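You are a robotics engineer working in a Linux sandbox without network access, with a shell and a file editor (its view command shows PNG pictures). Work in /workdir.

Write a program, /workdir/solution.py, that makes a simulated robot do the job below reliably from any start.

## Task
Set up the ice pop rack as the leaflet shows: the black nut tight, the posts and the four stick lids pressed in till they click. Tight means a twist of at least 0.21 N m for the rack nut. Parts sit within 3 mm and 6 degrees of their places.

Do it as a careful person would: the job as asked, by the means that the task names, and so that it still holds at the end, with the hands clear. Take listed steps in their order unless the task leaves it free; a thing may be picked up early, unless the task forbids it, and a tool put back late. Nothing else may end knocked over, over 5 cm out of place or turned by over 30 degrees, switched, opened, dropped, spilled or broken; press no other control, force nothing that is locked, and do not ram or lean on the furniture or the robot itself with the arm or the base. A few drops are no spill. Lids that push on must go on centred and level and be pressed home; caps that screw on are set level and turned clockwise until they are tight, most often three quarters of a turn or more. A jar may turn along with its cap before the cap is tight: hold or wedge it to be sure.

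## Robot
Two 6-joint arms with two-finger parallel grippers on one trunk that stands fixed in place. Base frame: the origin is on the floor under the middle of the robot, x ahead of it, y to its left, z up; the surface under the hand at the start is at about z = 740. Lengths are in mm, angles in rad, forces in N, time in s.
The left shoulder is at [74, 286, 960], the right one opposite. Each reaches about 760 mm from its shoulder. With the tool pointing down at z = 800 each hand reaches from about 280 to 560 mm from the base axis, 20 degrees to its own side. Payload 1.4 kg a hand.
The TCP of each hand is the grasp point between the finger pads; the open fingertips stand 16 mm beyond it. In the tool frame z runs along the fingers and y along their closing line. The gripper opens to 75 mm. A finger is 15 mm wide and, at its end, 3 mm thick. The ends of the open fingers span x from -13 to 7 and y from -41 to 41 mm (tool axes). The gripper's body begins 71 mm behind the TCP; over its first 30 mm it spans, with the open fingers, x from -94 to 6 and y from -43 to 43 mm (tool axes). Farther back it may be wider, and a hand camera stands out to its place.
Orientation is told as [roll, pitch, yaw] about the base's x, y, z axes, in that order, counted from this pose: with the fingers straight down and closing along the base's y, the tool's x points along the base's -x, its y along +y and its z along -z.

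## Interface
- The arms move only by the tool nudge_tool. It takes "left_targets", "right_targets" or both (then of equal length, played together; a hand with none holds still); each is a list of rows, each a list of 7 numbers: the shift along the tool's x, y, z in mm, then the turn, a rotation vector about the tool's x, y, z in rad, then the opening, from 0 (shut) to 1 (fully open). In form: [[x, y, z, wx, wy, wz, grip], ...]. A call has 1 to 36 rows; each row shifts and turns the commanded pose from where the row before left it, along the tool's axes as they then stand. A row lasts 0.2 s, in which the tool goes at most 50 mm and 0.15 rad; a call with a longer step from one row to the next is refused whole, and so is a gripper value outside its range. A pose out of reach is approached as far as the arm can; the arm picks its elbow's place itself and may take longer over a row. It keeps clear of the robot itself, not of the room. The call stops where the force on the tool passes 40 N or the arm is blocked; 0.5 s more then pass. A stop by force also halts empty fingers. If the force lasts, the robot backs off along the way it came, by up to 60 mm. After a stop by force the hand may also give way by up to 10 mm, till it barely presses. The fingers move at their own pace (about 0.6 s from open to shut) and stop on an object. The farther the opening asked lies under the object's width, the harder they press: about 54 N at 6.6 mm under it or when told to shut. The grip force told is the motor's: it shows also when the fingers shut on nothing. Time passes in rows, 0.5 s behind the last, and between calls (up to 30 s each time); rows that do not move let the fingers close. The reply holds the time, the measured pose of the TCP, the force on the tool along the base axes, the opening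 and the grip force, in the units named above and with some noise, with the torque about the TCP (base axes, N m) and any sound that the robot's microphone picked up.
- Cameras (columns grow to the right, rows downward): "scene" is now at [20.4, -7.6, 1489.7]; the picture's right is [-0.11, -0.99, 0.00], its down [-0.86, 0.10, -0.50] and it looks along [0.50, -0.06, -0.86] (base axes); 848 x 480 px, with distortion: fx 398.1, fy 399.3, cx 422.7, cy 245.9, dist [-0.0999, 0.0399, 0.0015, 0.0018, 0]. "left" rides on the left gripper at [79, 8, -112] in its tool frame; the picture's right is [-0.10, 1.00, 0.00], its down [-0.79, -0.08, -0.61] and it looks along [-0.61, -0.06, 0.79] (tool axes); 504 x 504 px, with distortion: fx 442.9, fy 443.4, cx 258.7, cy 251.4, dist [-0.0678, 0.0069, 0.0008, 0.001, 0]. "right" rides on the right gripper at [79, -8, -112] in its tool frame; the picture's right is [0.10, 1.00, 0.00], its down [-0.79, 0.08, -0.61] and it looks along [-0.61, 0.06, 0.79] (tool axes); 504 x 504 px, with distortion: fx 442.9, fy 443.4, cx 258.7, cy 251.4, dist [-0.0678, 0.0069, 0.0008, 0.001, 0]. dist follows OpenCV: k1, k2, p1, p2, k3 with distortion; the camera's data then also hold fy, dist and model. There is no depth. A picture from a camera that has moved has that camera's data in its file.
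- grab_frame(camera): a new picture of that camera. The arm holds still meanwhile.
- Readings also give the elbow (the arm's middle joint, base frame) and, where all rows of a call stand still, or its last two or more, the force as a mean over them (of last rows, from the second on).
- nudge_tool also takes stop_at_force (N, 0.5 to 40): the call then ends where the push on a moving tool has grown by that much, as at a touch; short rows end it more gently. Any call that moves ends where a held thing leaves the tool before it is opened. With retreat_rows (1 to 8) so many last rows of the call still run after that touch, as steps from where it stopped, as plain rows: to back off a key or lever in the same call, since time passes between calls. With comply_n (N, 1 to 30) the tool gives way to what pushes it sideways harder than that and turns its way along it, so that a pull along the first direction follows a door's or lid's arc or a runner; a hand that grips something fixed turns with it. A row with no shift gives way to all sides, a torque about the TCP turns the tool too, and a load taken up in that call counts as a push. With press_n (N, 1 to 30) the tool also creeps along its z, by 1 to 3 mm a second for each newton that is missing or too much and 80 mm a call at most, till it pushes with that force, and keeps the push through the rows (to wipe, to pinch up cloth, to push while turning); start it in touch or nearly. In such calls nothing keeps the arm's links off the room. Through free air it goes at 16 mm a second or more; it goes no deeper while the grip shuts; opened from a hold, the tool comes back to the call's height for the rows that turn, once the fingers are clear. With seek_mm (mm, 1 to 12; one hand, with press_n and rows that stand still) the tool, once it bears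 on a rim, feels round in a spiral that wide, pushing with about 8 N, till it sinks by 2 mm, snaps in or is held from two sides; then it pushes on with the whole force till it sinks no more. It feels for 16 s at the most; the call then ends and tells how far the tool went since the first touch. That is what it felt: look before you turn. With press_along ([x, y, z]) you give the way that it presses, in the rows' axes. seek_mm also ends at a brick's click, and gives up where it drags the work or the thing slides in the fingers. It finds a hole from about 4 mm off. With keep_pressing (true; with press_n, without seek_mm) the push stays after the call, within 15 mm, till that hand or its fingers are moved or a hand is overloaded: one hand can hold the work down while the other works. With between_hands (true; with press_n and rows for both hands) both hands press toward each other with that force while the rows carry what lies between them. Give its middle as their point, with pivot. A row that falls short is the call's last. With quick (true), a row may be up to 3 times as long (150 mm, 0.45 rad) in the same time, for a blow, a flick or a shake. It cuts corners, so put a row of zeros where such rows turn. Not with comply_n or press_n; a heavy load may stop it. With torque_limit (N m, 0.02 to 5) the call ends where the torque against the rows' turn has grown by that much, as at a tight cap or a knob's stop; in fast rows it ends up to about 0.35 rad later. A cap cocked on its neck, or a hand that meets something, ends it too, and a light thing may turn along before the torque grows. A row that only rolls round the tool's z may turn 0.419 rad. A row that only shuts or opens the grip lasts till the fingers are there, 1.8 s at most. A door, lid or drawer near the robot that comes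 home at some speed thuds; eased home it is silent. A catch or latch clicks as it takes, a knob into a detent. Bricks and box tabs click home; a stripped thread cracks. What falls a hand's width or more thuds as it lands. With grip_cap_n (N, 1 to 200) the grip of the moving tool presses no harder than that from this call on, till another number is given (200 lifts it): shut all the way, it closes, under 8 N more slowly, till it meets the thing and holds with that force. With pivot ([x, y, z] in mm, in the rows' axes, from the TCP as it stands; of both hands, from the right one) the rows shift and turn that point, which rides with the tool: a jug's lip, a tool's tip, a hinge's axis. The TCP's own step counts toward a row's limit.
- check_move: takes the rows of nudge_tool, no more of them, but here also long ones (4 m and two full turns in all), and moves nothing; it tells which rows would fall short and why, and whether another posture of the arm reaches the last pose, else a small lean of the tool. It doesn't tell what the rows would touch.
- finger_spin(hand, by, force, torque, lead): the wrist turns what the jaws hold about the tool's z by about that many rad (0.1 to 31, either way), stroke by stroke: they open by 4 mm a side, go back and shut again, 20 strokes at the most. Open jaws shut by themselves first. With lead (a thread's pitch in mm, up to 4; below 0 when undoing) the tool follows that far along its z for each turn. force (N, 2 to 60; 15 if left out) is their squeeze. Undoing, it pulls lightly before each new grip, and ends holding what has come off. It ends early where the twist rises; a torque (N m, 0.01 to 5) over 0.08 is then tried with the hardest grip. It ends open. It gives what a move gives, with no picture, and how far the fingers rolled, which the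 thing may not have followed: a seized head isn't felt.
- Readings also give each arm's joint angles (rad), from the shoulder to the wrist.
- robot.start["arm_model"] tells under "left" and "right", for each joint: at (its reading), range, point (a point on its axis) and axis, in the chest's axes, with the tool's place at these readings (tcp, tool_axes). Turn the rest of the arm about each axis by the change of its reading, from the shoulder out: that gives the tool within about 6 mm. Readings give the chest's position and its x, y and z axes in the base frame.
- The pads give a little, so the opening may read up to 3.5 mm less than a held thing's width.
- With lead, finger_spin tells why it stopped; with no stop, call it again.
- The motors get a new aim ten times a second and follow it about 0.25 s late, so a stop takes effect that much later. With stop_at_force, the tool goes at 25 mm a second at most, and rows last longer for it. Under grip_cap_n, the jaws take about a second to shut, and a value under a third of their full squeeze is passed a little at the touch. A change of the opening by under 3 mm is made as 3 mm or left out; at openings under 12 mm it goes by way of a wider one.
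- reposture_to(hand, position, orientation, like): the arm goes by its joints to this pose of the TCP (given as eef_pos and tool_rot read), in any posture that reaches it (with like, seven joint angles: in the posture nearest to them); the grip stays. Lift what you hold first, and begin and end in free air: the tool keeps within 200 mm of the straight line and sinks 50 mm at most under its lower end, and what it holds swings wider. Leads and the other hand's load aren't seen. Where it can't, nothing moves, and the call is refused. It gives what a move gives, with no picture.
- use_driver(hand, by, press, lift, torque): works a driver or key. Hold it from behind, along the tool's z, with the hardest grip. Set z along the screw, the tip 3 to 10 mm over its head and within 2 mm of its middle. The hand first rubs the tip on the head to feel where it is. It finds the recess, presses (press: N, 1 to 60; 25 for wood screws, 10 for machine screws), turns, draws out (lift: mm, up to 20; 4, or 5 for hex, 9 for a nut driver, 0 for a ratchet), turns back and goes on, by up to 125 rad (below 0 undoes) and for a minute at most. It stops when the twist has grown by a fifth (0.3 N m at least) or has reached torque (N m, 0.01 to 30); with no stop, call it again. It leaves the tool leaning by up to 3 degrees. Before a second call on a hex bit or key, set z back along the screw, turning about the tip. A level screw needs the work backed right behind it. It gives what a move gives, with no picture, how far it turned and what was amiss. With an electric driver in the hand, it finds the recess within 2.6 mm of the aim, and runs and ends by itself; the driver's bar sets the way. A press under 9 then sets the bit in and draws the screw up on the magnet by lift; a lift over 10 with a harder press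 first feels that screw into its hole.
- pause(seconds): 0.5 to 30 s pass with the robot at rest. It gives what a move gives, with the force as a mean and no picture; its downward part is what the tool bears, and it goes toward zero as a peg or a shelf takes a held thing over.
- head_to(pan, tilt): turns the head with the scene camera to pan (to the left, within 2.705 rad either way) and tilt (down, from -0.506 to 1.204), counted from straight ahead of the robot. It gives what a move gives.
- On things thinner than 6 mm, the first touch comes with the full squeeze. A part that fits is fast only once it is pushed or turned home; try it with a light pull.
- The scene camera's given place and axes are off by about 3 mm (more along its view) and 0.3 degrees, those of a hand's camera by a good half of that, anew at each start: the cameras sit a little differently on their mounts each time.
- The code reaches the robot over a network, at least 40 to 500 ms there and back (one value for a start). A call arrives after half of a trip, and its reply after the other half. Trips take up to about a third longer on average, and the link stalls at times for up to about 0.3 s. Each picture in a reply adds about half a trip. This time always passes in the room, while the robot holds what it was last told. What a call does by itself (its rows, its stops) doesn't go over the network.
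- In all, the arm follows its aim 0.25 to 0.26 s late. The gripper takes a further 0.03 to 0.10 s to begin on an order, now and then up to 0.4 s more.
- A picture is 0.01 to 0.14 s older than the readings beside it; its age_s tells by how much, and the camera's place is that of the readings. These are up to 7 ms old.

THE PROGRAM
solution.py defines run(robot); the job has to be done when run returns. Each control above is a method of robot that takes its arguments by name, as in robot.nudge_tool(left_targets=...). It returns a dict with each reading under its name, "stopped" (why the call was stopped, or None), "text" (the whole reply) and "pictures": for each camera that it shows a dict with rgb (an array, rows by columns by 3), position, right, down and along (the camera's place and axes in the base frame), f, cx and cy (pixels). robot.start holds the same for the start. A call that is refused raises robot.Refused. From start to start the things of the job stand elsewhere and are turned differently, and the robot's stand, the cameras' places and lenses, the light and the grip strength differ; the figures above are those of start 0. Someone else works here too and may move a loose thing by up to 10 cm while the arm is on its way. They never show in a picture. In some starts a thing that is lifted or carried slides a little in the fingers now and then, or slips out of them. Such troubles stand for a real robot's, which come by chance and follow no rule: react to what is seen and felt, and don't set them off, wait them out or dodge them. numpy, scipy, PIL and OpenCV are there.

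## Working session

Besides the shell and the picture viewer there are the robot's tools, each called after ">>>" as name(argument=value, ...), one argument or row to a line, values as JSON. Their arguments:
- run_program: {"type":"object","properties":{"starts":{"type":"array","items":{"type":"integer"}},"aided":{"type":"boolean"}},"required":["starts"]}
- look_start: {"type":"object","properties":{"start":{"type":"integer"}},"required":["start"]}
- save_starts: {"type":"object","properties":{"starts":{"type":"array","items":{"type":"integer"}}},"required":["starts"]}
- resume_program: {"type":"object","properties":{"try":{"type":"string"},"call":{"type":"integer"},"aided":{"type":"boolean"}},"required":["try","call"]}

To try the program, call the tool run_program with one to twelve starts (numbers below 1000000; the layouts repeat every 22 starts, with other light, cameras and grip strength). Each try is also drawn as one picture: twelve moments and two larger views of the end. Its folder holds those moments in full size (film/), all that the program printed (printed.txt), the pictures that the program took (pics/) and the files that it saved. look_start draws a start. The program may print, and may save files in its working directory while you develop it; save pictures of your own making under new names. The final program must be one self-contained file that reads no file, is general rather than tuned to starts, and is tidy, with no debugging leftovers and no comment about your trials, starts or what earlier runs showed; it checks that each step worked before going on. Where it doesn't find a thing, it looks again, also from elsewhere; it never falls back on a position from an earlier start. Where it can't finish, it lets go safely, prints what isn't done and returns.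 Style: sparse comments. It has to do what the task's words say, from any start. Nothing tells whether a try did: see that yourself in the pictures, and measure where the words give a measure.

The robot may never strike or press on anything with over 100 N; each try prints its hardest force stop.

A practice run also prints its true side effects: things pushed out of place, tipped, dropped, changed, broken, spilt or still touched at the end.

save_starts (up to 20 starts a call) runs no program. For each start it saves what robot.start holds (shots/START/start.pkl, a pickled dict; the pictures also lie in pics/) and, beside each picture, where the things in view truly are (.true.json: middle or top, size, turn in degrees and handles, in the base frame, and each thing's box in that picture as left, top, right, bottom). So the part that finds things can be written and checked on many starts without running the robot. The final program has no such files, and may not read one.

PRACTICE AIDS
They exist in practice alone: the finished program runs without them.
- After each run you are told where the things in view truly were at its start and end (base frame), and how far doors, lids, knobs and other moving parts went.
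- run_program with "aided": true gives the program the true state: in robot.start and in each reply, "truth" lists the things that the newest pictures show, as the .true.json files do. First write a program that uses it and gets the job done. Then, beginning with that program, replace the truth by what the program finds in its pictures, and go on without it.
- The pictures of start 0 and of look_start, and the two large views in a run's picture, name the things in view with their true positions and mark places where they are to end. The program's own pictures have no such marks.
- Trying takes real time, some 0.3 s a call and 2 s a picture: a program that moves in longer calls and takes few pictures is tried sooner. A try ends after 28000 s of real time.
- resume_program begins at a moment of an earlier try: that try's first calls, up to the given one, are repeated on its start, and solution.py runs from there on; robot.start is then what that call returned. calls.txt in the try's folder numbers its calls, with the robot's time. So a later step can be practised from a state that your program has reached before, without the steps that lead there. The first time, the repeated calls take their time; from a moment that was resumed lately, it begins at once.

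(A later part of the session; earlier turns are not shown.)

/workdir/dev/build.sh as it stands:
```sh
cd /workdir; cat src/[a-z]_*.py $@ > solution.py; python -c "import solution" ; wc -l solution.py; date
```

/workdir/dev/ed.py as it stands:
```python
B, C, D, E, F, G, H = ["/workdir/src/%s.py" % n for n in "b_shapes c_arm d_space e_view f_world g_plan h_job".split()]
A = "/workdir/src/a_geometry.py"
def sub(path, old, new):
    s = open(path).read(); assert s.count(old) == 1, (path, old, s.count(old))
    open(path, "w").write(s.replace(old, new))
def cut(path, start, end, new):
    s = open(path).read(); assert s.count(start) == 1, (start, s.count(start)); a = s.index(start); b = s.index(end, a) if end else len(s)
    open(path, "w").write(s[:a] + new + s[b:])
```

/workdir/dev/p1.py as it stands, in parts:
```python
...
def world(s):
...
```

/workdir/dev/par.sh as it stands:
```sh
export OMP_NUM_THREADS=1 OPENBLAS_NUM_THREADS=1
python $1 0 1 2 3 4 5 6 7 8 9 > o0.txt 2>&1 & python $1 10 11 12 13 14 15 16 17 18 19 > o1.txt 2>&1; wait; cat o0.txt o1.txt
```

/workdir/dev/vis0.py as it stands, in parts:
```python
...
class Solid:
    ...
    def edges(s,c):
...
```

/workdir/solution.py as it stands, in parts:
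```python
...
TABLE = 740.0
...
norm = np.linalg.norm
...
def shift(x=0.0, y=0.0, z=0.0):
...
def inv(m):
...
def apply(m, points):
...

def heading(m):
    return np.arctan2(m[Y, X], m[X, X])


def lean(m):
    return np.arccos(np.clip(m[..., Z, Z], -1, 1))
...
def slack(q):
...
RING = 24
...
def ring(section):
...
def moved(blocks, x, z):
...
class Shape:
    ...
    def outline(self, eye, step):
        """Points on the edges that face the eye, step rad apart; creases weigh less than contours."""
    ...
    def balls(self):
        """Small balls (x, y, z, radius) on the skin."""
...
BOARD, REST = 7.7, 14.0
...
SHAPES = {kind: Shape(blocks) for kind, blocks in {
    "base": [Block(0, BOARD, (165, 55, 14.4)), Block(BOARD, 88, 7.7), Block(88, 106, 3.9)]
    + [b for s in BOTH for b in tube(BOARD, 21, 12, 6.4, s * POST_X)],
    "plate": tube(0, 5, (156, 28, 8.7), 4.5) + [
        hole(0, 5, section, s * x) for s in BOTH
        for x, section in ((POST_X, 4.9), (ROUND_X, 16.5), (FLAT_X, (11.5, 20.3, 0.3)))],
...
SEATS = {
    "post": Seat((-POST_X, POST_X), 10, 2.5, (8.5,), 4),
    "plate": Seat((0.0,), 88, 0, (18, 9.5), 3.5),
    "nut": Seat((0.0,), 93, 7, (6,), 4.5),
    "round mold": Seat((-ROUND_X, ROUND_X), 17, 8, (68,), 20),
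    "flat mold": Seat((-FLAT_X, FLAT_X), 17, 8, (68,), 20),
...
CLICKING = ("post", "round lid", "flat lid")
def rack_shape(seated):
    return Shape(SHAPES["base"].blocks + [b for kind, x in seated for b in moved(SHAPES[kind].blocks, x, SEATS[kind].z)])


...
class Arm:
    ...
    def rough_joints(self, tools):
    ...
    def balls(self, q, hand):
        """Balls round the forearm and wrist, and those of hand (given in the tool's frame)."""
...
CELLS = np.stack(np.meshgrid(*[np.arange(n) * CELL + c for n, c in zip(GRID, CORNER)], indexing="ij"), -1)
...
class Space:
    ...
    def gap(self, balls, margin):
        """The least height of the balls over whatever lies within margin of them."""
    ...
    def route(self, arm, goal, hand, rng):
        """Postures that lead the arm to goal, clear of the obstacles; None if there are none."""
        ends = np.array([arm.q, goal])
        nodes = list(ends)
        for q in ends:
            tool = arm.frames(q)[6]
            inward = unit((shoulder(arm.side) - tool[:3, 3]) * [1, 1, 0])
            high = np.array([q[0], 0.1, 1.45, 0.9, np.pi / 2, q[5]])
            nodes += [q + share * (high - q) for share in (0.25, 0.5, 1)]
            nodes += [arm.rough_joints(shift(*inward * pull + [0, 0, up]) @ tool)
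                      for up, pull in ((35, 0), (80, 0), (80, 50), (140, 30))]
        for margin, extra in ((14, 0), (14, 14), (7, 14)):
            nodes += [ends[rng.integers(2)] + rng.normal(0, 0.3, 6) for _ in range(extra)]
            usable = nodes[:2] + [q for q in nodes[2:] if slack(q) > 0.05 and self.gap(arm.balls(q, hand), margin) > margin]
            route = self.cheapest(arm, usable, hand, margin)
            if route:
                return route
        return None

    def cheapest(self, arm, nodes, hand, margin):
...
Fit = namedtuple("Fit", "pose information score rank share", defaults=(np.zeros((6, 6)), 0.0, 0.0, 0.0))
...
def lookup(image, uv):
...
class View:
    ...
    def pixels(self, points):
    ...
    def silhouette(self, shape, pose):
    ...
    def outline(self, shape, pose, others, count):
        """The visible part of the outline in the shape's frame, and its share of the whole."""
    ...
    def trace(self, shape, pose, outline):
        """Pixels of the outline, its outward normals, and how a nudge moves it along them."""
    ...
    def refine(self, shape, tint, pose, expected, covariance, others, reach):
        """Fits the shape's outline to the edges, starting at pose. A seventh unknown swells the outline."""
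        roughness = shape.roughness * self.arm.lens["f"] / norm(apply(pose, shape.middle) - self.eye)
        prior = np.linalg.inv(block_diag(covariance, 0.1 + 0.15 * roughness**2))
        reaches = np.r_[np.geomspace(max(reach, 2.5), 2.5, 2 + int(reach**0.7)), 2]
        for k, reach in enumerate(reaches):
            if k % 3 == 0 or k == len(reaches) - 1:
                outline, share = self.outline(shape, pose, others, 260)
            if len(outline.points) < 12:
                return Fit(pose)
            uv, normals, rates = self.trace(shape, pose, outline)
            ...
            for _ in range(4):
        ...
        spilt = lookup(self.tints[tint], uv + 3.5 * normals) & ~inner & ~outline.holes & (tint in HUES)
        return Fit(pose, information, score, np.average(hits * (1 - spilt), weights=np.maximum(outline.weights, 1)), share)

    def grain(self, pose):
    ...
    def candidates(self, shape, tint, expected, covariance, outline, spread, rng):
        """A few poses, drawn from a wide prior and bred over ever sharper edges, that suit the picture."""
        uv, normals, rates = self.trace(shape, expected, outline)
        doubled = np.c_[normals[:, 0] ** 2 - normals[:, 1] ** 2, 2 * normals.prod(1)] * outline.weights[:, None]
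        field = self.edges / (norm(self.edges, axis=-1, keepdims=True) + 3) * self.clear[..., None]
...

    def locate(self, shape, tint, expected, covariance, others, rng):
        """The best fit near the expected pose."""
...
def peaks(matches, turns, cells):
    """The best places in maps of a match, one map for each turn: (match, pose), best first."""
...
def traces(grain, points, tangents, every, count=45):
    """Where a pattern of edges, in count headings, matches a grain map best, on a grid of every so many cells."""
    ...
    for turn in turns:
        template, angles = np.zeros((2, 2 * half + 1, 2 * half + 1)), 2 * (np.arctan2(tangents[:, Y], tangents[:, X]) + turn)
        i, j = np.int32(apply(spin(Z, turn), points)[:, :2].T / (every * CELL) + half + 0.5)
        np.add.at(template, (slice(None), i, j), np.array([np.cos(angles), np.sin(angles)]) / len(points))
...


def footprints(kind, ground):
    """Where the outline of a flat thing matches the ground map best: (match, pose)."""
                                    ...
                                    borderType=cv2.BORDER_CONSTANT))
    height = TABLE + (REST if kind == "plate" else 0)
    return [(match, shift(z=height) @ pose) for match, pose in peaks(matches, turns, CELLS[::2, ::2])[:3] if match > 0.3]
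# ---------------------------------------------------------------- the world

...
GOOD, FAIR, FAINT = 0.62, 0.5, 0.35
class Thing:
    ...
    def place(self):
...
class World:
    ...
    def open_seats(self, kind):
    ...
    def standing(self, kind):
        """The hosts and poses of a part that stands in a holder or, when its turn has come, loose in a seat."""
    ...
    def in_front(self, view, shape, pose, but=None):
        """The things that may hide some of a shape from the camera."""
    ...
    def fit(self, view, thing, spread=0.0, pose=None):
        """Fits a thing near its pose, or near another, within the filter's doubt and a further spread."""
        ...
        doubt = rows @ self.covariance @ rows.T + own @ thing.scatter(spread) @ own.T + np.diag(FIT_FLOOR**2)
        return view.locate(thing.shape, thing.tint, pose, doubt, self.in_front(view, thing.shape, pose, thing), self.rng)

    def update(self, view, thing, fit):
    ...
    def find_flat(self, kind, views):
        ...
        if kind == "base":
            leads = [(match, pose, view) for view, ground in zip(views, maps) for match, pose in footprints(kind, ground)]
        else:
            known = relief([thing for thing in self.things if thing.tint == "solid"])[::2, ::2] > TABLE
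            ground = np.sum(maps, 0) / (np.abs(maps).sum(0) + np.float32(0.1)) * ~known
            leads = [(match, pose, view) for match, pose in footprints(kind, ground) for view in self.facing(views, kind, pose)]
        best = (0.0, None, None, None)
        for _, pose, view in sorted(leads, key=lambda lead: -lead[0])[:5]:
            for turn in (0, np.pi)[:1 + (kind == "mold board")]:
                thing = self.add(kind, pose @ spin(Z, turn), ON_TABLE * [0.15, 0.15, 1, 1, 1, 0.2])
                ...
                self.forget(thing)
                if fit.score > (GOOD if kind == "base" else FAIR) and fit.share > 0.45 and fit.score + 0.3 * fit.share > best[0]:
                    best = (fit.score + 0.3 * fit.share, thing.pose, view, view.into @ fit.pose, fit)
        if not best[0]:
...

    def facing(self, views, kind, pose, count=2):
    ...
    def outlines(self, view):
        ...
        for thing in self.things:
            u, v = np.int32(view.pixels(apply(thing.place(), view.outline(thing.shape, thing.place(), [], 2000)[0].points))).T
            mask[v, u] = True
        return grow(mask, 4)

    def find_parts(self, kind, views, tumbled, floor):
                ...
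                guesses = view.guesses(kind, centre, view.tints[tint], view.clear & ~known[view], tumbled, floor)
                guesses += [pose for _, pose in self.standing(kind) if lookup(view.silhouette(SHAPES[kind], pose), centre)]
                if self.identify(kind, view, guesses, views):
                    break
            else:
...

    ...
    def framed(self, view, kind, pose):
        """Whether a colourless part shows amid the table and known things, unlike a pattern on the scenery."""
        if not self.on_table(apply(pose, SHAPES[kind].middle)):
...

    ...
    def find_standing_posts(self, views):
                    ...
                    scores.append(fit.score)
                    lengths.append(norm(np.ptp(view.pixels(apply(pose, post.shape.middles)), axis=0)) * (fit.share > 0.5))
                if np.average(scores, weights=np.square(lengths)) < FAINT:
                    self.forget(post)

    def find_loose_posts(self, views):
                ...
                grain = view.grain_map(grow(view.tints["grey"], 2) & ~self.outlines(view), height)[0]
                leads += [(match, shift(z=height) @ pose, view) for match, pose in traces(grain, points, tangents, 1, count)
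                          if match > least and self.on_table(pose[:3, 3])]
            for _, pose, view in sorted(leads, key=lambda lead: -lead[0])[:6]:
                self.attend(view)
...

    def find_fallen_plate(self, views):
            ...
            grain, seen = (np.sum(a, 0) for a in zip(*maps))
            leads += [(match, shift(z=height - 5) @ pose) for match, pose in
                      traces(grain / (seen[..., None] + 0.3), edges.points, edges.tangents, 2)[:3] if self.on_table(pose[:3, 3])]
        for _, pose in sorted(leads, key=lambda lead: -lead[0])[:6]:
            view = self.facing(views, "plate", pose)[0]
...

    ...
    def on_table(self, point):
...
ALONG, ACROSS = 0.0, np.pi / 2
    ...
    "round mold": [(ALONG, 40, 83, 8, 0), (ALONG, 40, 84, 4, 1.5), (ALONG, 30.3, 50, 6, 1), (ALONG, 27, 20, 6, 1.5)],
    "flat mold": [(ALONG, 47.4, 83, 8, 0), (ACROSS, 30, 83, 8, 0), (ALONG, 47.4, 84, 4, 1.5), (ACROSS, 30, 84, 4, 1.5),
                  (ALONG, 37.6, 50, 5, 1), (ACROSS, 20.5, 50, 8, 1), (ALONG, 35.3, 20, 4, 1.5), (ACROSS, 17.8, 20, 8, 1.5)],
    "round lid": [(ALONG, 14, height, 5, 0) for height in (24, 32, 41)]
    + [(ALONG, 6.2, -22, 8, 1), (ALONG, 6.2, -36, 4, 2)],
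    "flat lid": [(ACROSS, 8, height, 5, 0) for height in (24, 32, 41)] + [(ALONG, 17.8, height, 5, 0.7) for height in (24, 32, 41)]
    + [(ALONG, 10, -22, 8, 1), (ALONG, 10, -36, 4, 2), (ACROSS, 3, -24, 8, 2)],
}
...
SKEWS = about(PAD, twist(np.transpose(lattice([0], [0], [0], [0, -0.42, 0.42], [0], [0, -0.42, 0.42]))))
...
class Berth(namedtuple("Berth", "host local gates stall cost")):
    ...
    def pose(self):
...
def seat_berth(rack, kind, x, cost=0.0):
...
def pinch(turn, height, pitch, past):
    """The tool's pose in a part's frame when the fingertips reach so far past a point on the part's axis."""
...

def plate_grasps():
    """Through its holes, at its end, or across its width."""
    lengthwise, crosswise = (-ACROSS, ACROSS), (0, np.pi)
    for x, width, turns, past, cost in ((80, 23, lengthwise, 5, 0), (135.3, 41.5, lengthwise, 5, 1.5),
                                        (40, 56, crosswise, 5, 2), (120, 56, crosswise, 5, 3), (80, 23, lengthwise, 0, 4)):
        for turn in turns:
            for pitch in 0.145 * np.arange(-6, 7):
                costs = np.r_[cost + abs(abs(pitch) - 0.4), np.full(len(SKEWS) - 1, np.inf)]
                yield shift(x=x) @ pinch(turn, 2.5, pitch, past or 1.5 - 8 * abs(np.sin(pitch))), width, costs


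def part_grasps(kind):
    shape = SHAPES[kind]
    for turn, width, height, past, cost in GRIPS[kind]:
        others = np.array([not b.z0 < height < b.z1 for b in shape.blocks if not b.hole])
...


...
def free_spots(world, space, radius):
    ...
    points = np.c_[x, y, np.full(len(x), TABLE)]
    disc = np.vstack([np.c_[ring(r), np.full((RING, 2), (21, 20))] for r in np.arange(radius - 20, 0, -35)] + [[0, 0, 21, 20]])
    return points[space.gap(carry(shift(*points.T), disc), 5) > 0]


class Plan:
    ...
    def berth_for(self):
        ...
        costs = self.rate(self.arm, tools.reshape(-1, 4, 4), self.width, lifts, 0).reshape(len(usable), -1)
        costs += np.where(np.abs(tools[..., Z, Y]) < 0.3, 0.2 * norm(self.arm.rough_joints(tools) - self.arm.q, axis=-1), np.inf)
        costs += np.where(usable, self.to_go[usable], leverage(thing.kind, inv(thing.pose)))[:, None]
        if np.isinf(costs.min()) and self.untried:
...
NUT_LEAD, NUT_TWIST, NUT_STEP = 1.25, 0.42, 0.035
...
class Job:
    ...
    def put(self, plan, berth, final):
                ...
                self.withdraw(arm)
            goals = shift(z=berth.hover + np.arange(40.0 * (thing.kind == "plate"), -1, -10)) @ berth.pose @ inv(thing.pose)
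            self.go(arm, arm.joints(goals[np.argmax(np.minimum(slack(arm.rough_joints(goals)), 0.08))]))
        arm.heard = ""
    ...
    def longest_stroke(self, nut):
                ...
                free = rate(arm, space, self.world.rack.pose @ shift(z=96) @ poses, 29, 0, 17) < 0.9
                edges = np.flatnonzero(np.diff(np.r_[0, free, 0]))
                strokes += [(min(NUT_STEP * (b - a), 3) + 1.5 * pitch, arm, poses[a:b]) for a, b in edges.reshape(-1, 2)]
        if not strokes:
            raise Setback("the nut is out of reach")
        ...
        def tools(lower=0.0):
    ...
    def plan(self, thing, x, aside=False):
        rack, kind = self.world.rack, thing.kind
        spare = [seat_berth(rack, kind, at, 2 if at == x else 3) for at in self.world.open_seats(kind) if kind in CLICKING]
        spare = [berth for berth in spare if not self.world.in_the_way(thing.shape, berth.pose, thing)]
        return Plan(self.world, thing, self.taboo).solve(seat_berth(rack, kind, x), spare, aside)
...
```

```bash
cd /workdir/dev; cat > /tmp/e1.py <<'EOF'
from ed import *
sub(A, '''def heading(m):
    return np.arctan2(m[Y, X], m[X, X])


''', '')
sub(B, '''    return Shape(SHAPES["base"].blocks + [b for kind, x in seated for b in moved(SHAPES[kind].blocks, x, SEATS[kind].z)])
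''', '''    parts = [b for kind, x in seated for b in moved(SHAPES[kind].blocks, x, SEATS[kind].z)]
    return Shape(SHAPES["base"].blocks + parts)
''')
sub(D, '''            usable = nodes[:2] + [q for q in nodes[2:] if slack(q) > 0.05 and self.gap(arm.balls(q, hand), margin) > margin]
            route = self.cheapest(arm, usable, hand, margin)
''', '''            usable = [q for q in nodes[2:] if slack(q) > 0.05 and self.gap(arm.balls(q, hand), margin) > margin]
            route = self.cheapest(arm, nodes[:2] + usable, hand, margin)
''')
sub(E, '''        return Fit(pose, information, score, np.average(hits * (1 - spilt), weights=np.maximum(outline.weights, 1)), share)
''', '''        rank = np.average(hits * (1 - spilt), weights=np.maximum(outline.weights, 1))
        return Fit(pose, information, score, rank, share)
''')
sub(E, '''        uv, normals, rates = self.trace(shape, expected, outline)
        doubled''', '''        _, normals, rates = self.trace(shape, expected, outline)
        doubled''')
sub(E, '''        template, angles = np.zeros((2, 2 * half + 1, 2 * half + 1)), 2 * (np.arctan2(tangents[:, Y], tangents[:, X]) + turn)
''', '''        template = np.zeros((2, 2 * half + 1, 2 * half + 1))
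        angles = 2 * (np.arctan2(tangents[:, Y], tangents[:, X]) + turn)
''')
sub(E, '''    height = TABLE + (REST if kind == "plate" else 0)
    return [(match, shift(z=height) @ pose) for match, pose in peaks(matches, turns, CELLS[::2, ::2])[:3] if match > 0.3]
''', '''    raised = shift(z=TABLE + (REST if kind == "plate" else 0))
    return [(match, raised @ pose) for match, pose in peaks(matches, turns, CELLS[::2, ::2])[:3] if match > 0.3]
''')
sub(F, '''        return view.locate(thing.shape, thing.tint, pose, doubt, self.in_front(view, thing.shape, pose, thing), self.rng)
''', '''        others = self.in_front(view, thing.shape, pose, thing)
        return view.locate(thing.shape, thing.tint, pose, doubt, others, self.rng)
''')
sub(F, '''            leads = [(match, pose, view) for view, ground in zip(views, maps) for match, pose in footprints(kind, ground)]
''', '''            leads = [(*lead, view) for view, ground in zip(views, maps) for lead in footprints(kind, ground)]
''')
sub(F, '''            leads = [(match, pose, view) for match, pose in footprints(kind, ground) for view in self.facing(views, kind, pose)]
        best = (0.0, None, None, None)
''', '''            leads = [(match, pose, view) for match, pose in footprints(kind, ground)
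                     for view in self.facing(views, kind, pose)]
        best, least = (0.0,), GOOD if kind == "base" else FAIR
''')
sub(F, '''                if fit.score > (GOOD if kind == "base" else FAIR) and fit.share > 0.45 and fit.score + 0.3 * fit.share > best[0]:
''', '''                if fit.score > least and fit.share > 0.45 and fit.score + 0.3 * fit.share > best[0]:
''')
sub(F, '''            u, v = np.int32(view.pixels(apply(thing.place(), view.outline(thing.shape, thing.place(), [], 2000)[0].points))).T
''', '''            outline = view.outline(thing.shape, thing.place(), [], 2000)[0]
            u, v = np.int32(view.pixels(apply(thing.place(), outline.points))).T
''')
sub(F, '''                guesses += [pose for _, pose in self.standing(kind) if lookup(view.silhouette(SHAPES[kind], pose), centre)]
''', '''                guesses += [pose for _, pose in self.standing(kind)
                            if lookup(view.silhouette(SHAPES[kind], pose), centre)]
''')
sub(F, '''                    lengths.append(norm(np.ptp(view.pixels(apply(pose, post.shape.middles)), axis=0)) * (fit.share > 0.5))
''', '''                    axis = view.pixels(apply(pose, post.shape.middles))
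                    lengths.append(norm(np.ptp(axis, axis=0)) * (fit.share > 0.5))
''')
sub(F, '''                leads += [(match, shift(z=height) @ pose, view) for match, pose in traces(grain, points, tangents, 1, count)
                          if match > least and self.on_table(pose[:3, 3])]
''', '''                found = traces(grain, points, tangents, 1, count)
                leads += [(match, shift(z=height) @ pose, view) for match, pose in found
                          if match > least and self.on_table(pose[:3, 3])]
''')
sub(F, '''            leads += [(match, shift(z=height - 5) @ pose) for match, pose in
                      traces(grain / (seen[..., None] + 0.3), edges.points, edges.tangents, 2)[:3] if self.on_table(pose[:3, 3])]
''', '''            found = traces(grain / (seen[..., None] + 0.3), edges.points, edges.tangents, 2)[:3]
            leads += [(match, shift(z=height - 5) @ pose) for match, pose in found if self.on_table(pose[:3, 3])]
''')
sub(F, '''"""Whether a colourless part shows amid the table and known things, unlike a pattern on the scenery."""''',
 '''"""Whether a part is on the table; a colourless one also has to show against the table or known things."""''')
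sub(G, '''    "flat mold": [(ALONG, 47.4, 83, 8, 0), (ACROSS, 30, 83, 8, 0), (ALONG, 47.4, 84, 4, 1.5), (ACROSS, 30, 84, 4, 1.5),
                  (ALONG, 37.6, 50, 5, 1), (ACROSS, 20.5, 50, 8, 1), (ALONG, 35.3, 20, 4, 1.5), (ACROSS, 17.8, 20, 8, 1.5)],
''', '''    "flat mold": [(ALONG, 47.4, 83, 8, 0), (ACROSS, 30, 83, 8, 0), (ALONG, 47.4, 84, 4, 1.5), (ACROSS, 30, 84, 4, 1.5),
                  (ALONG, 37.6, 50, 5, 1), (ACROSS, 20.5, 50, 8, 1),
                  (ALONG, 35.3, 20, 4, 1.5), (ACROSS, 17.8, 20, 8, 1.5)],
''')
sub(G, '''for height in (24, 32, 41)] + [(ALONG, 17.8, height, 5, 0.7) for height in (24, 32, 41)]
''', '''for height in (24, 32, 41)]
    + [(ALONG, 17.8, height, 5, 0.7) for height in (24, 32, 41)]
''')
cut(G, 'def plate_grasps():', 'def part_grasps', '''def plate_grasps():
    """Through its holes, at its end, or across its width; a shallow grip stays above its underside."""
    lengthwise, crosswise = (-ACROSS, ACROSS), (0, np.pi)
    for x, width, turns, shallow, cost in ((80, 23, lengthwise, False, 0), (135.3, 41.5, lengthwise, False, 1.5),
                                           (40, 56, crosswise, False, 2), (120, 56, crosswise, False, 3),
                                           (80, 23, lengthwise, True, 4)):
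        for turn in turns:
            for pitch in 0.145 * np.arange(-6, 7):
                past = 1.5 - 8 * abs(np.sin(pitch)) if shallow else 5
                costs = np.r_[cost + abs(abs(pitch) - 0.4), np.full(len(SKEWS) - 1, np.inf)]
                yield shift(x=x) @ pinch(turn, 2.5, pitch, past), width, costs


''')
sub(G, '''    disc = np.vstack([np.c_[ring(r), np.full((RING, 2), (21, 20))] for r in np.arange(radius - 20, 0, -35)] + [[0, 0, 21, 20]])
''', '''    centres = np.vstack([ring(r) for r in np.arange(radius - 20, 0, -35)] + [[0, 0]])
    disc = np.c_[centres, np.full(centres.shape, (21, 20))]
''')
sub(G, '''        costs += np.where(np.abs(tools[..., Z, Y]) < 0.3, 0.2 * norm(self.arm.rough_joints(tools) - self.arm.q, axis=-1), np.inf)
''', '''        travel = norm(self.arm.rough_joints(tools) - self.arm.q, axis=-1)
        costs += np.where(np.abs(tools[..., Z, Y]) < 0.3, 0.2 * travel, np.inf)
''')
sub(H, '''            goals = shift(z=berth.hover + np.arange(40.0 * (thing.kind == "plate"), -1, -10)) @ berth.pose @ inv(thing.pose)
''', '''            heights = berth.hover + np.arange(40.0 * (thing.kind == "plate"), -1, -10)
            goals = shift(z=heights) @ berth.pose @ inv(thing.pose)
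''')
sub(H, '''                edges = np.flatnonzero(np.diff(np.r_[0, free, 0]))
                strokes += [(min(NUT_STEP * (b - a), 3) + 1.5 * pitch, arm, poses[a:b]) for a, b in edges.reshape(-1, 2)]
''', '''                spans = np.flatnonzero(np.diff(np.r_[0, free, 0])).reshape(-1, 2)
                strokes += [(min(NUT_STEP * (b - a), 3) + 1.5 * pitch, arm, poses[a:b]) for a, b in spans]
''')
sub(H, '''        spare = [seat_berth(rack, kind, at, 2 if at == x else 3) for at in self.world.open_seats(kind) if kind in CLICKING]
''', '''        seats = self.world.open_seats(kind) if kind in CLICKING else []
        spare = [seat_berth(rack, kind, at, 2 if at == x else 3) for at in seats]
''')
EOF
PYTHONPATH=. python /tmp/e1.py; awk 'length>120 {print FILENAME": "FNR": "$0}' ../src/*.py; head -8 v5.py; sh build.sh; python -m pyflakes ../solution.py 2>&1 | head
```

```text
from v2 import *
import v2
def evaluate(s):
    t0=time.time(); w,views=load(s); out=[]
    for kind in ('base','mold board','lid board','plate'):
        if not w.find_flat(kind,views): out.append('NO '+kind)
    if not w.all('base'): return w,views,out
    w.digest(views,w.things)
2379 solution.py
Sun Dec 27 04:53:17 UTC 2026
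python3.13: No module named pyflakes
```

```bash
cd /workdir/dev; head -12 v2.py; cat v5.py; head -20 m1.py
```

```text
from h import *
def load(s):
    st,log=survey(s); w=World(Fake(st)); views=[]
    for l in log:
        a=w.arms[l['hand']=='right']; a.q=l['q']; a.width=l['width']; views.append(View(a,l['pic'])); views[-1].rgb=l['pic']['rgb']
    return w,views
def show(w,views,path='a.png',size=420):
    ims=[]
    for v in views:
        w.attend(v); im=v.rgb.copy()
        for t in w.things: draw(v,im,t.shape,t.pose,w.in_front(v,t.shape,t.pose,t),(255,0,0) if t in v.used else (0,0,0))
        ims.append(im[:380])
from v2 import *
import v2
def evaluate(s):
    t0=time.time(); w,views=load(s); out=[]
    for kind in ('base','mold board','lid board','plate'):
        if not w.find_flat(kind,views): out.append('NO '+kind)
    if not w.all('base'): return w,views,out
    w.digest(views,w.things)

    for kind in TINTS: w.find(kind,views)
    if len(w.all('post'))!=2 or max(lean(t.pose) for t in w.all('post'))>.1: out.append('POSTS')
    ps=w.all('post'); w.things=[t for t in w.things if t not in ps]; w.things+=ps[:1]; w.find_lying_posts(views); out+=['LYING %s'%t.middle() for t in w.all('post') if lean(t.pose)>.2]; w.things=[t for t in w.things if t.kind!='post']
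    T=[t for t in truths(s) if t['name'] not in('ice pop rack leaflet','plate rest','rack post') and NAMES.get(t['name'],t['name']) in SHAPES]
    b=w.all('base')[0]; tb=[t for t in T if t['name']=='rack base'][0]
    A=shift(*tb['centre'][:2],0)@spin(Z,(rad(tb['yaw'])-heading(b.pose)+np.pi/2)%np.pi-np.pi/2)@shift(*-b.middle()[:2],0)
    left=list(w.things); errs=[]
    for t in T:
        k=NAMES.get(t['name'],t['name']); c=[(norm(apply(A,x.middle())-t['centre']),i) for i,x in enumerate(left) if x.kind==k]
        if not c or min(c)[0]>30: out.append(f'MISS {k} {t["centre"]} {t["tilt"]}'); continue
        x=left.pop(min(c)[1]); e=apply(A,x.middle())-t['centre']; dt=np.degrees(lean(x.pose))-t['tilt']; errs.append(norm(e))
        if norm(e)>9 or abs(dt)>5: out.append(f'{k} e{e.round(0)} tilt{dt:.0f} n{sum(x in v.used for v in views)}')
    out+=[f'EXTRA {x.kind} {x.middle().round()}' for x in left]
    return w,views,[f'{time.time()-t0:.0f}s med {np.median(errs):.1f}']+out
if __name__=='__main__':
    for s in map(int,sys.argv[1:]):
        w,views,out=evaluate(s); print(s,'; '.join(out),flush=True)
    if len(sys.argv)==2: show(w,views)
# kinematic mock: exercises the job logic without vision
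from p1 import *
import types,pickle
class Mock:
    class Refused(Exception): pass
    def __init__(s,st):
        s.start=st; s.r={k:v for k,v in st.items() if k!='pictures'}; s.t=0; s.calls=0; s.turned=0; s.gap=(1e9,); s.press=0; s.carry=[]
        s.pose={n:Arm(s,n).pose for n in('left','right')}
    def nudge_tool(s,left_targets=None,right_targets=None,**k):
        n='left' if left_targets else 'right'; rows=np.array(left_targets or right_targets); a=s.job.world.arms[n=='right']; r=s.r
        assert len(rows)<=36 and norm(rows[:,:3],axis=1).max()<=50 and norm(rows[:,3:6],axis=1).max()<=.15,rows
        for row in rows:
            s.pose[n]=s.pose[n]@twist(row[:6]); q=solve(a.side,s.pose[n])
            if a.held:
                p=apply(a.tool(q)@a.held.pose,a.held.shape.middle); s.carry.append((a.held.kind,*(p-s.job.world.rack.middle())[:2],p[2]-740,norm(row[:3])))
            if slack(q)<-.03: print('LIMIT',n,q,[f.name for f in traceback.extract_stack()[-6:-2]])
        P=s.pose[n]; r[n+'_eef_pos']=P[:3,3]; r[n+'_tool_rot']=Rotation.from_matrix(P[:3,:3]@DOWN[:3,:3]).as_euler('xyz')
        r[n+'_grip_width']=rows[-1,6]*75 or s.width-1.2; r['stopped']=None; r['text']=''; r[n+'_ft_force']=[0,0,0]
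        if 'press' in [f.name for f in traceback.extract_stack()]: r['text']='heard: snap'
        tight='tighten' in [f.name for f in traceback.extract_stack()]
```

```bash
cd /workdir/dev; grep -n "exec\|import" h.py p1.py | head; sed -i 's/w.find_lying_posts(views)/w.find_loose_posts(views)/; s/heading(b.pose)/np.arctan2(b.pose[1,0],b.pose[0,0])/' v5.py; time sh par.sh m1.py
```

```text
h.py:2:import sys,time; sys.path.insert(0,'/workdir/dev')
h.py:3:import glob
h.py:4:exec('\n'.join(open(f).read() for f in sorted(glob.glob('/workdir/src/[a-z]_*.py'))))
h.py:5:from sv import *
p1.py:2:from v2 import *
p1.py:3:import os,h
0 rss 453 cpu 38 sim 765 calls 345 looks 69 post R30, post L0, plate R25, nut R10, rmold L20, rmold L40, fmold R60, fmold L70, rlid R90, rlid R10, rlid R130, rlid R80, rlid L20, flid R110, flid R80, flid R20, flid R120, flid R80, flid R10
1 rss 644 cpu 32 sim 797 calls 361 looks 71 post L50, post R0, post L0, plate L25, nut L20, rmold R20, rmold L20, fmold L40, fmold L30, rlid R60, rlid R10, rlid R100, rlid R60, rlid L20, flid R90, flid R80, flid R30, flid R130, flid R80, flid R10
2 rss 708 cpu 25 sim 723 calls 321 looks 63 post L50, post R0, post L0, plate R25, nut L20, rmold R20, rmold R20, fmold L40, fmold L30, rlid R10, rlid R70, rlid R10, flid R70, flid R20, flid R140, flid R80, flid R10
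3 rss 740 cpu 30 sim 771 calls 335 looks 66 flid L110, post L30, post L0, plate L25, nut L20, rmold R10, rmold L10, fmold L10, fmold L30, rlid R60, rlid L10, rlid R70, rlid R60, rlid R10, flid L80, flid R20, flid R70, flid R20
4 rss 741 cpu 25 sim 799 calls 373 looks 68 flid R50, flid R~150, post L30, post L0, plate L25, nut L20, rmold L30, rmold L20, fmold L30, fmold R30, rlid L80, rlid R20, rlid R60, rlid R80, rlid L20, flid L50, flid L20, flid R80, flid R20
5 rss 741 cpu 28 sim 852 calls 392 looks 72 post L60, post R0, post L10, plate R42, nut L40, rmold L50, rmold L50, fmold R40, fmold L50, rlid R60, rlid R60, rlid R30, rlid R150, rlid L80, rlid R20, flid R60, flid R40, flid R80, flid R80, flid R20
6 rss 741 cpu 31 sim 840 calls 385 looks 74 fmold L70, post L30, post L0, rlid R120, plate L25, nut L10, rmold R20, rmold L20, fmold L40, fmold L60, rlid R80, rlid R10, rlid L100, rlid L60, rlid L10, flid R80, flid R40, flid L10, flid R60, flid R80, flid R10
7 rss 741 cpu 29 sim 779 calls 345 looks 68 flid R80, post L50, post R0, post L0, plate L25, nut R0, rmold L20, rmold L30, fmold L40, fmold L40, rlid R80, rlid R10, rlid R90, rlid R60, rlid R10, flid R20, flid R~80, flid R80, flid R10
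8 rss 1252 cpu 29 sim 830 calls 390 looks 72 post L50, post R0, post L0, rlid R70, plate R33, nut L20, rmold R20, rmold L20, fmold L50, fmold L30, rlid R60, rlid R20, rlid R90, rlid L20, flid R80, flid L80, flid L20, flid R90, flid R80, flid R20
9 rss 1252 cpu 31 sim 746 calls 329 looks 65 flid R100, post R0, post L0, plate R25, nut R0, rmold R10, rmold R40, fmold L50, fmold L20, rlid R60, rlid R10, rlid R80, rlid R10, flid R80, flid R10, flid R90, flid R80, flid R10
10 rss 598 cpu 32 sim 752 calls 335 looks 65 post L10, post L0, plate L25, nut L0, rmold L10, rmold L80, fmold L20, fmold L10, rlid L60, rlid R10, rlid R90, rlid L10, flid R70, flid R50, flid L10, flid R140, flid R80, flid R10
11 rss 708 cpu 25 sim 725 calls 318 looks 63 post L30, post L0, plate L25, nut L20, rmold L20, rmold L10, fmold L30, fmold L10, rlid R70, rlid R10, rlid R110, rlid R60, rlid R10, flid R80, flid R20, flid R60, flid R10
12 rss 708 cpu 35 sim 826 calls 372 looks 75 post R30, post L0, rlid R60, plate R17, nut R10, rmold R20, rmold L50, fmold L40, fmold R30, fmold L30, rlid R60, rlid R10, rlid R110, rlid R80, rlid R10, flid R140, flid L80, flid R20, flid R100, flid R80, flid R10
13 rss 708 cpu 36 sim 830 calls 362 looks 71 post R10, post L0, rlid R90, plate L25, nut R50, rmold R10, rmold L40, fmold R10, fmold L100, fmold R40, rlid R60, rlid R10, rlid R70, rlid R10, flid R100, flid R80, flid R10, flid L150, flid L80, flid R10
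14 rss 709 cpu 32 sim 744 calls 330 looks 65 post R30, post L0, plate L25, nut R40, rmold R0, rmold R0, fmold L40, fmold L0, rlid R110, rlid R60, rlid R10, rlid R110, rlid R60, rlid R10, flid R80, flid R10, flid R80, flid R10
15 rss 741 cpu 23 sim 800 calls 374 looks 68 post L30, post L0, flid R60, plate R25, nut L50, rmold L30, rmold L20, fmold L40, fmold L30, rlid R90, rlid R20, rlid R120, rlid R80, rlid L20, flid R50, flid L20, flid L70, flid L80, flid R20
16 rss 741 cpu 32 sim 802 calls 361 looks 70 post L10, post L0, plate L25, nut L10, rmold L20, rmold L20, fmold R20, fmold L10, rlid R90, rlid L20, rlid R100, rlid R60, rlid L10, flid R100, flid R80, flid L20, flid L150, flid R80, flid R10
17 rss 741 cpu 31 sim 773 calls 344 looks 68 post L10, post L0, rlid R70, plate L25, nut L0, rmold L10, rmold L0, fmold L20, fmold L40, rlid R20, rlid R40, rlid R10, flid R110, flid R80, flid R40, flid L10, flid R150, flid R80, flid R10
18 rss 741 cpu 32 sim 771 calls 342 looks 68 post R30, post L0, plate L25, nut R20, rmold L40, rmold L120, rmold L60, fmold R20, fmold R0, rlid R60, rlid R10, rlid R80, rlid R10, flid R110, flid R80, flid R20, flid R120, flid R80, flid R10
19 rss 741 cpu 26 sim 818 calls 370 looks 74 fmold R40, post R50, post R0, post L0, plate R17, nut L20, rmold R30, rmold L20, fmold R30, fmold L40, rlid R60, rlid R60, rlid R20, rlid R80, rlid R10, flid R100, flid R80, flid R20, flid R110, flid R80, flid R10
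real	5m6.742s
user	9m54.507s
sys	0m5.263s
```

```bash
cd /workdir; sh dev/build.sh dev/tail.py
```

```text
2495 solution.py
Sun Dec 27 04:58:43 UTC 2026
```

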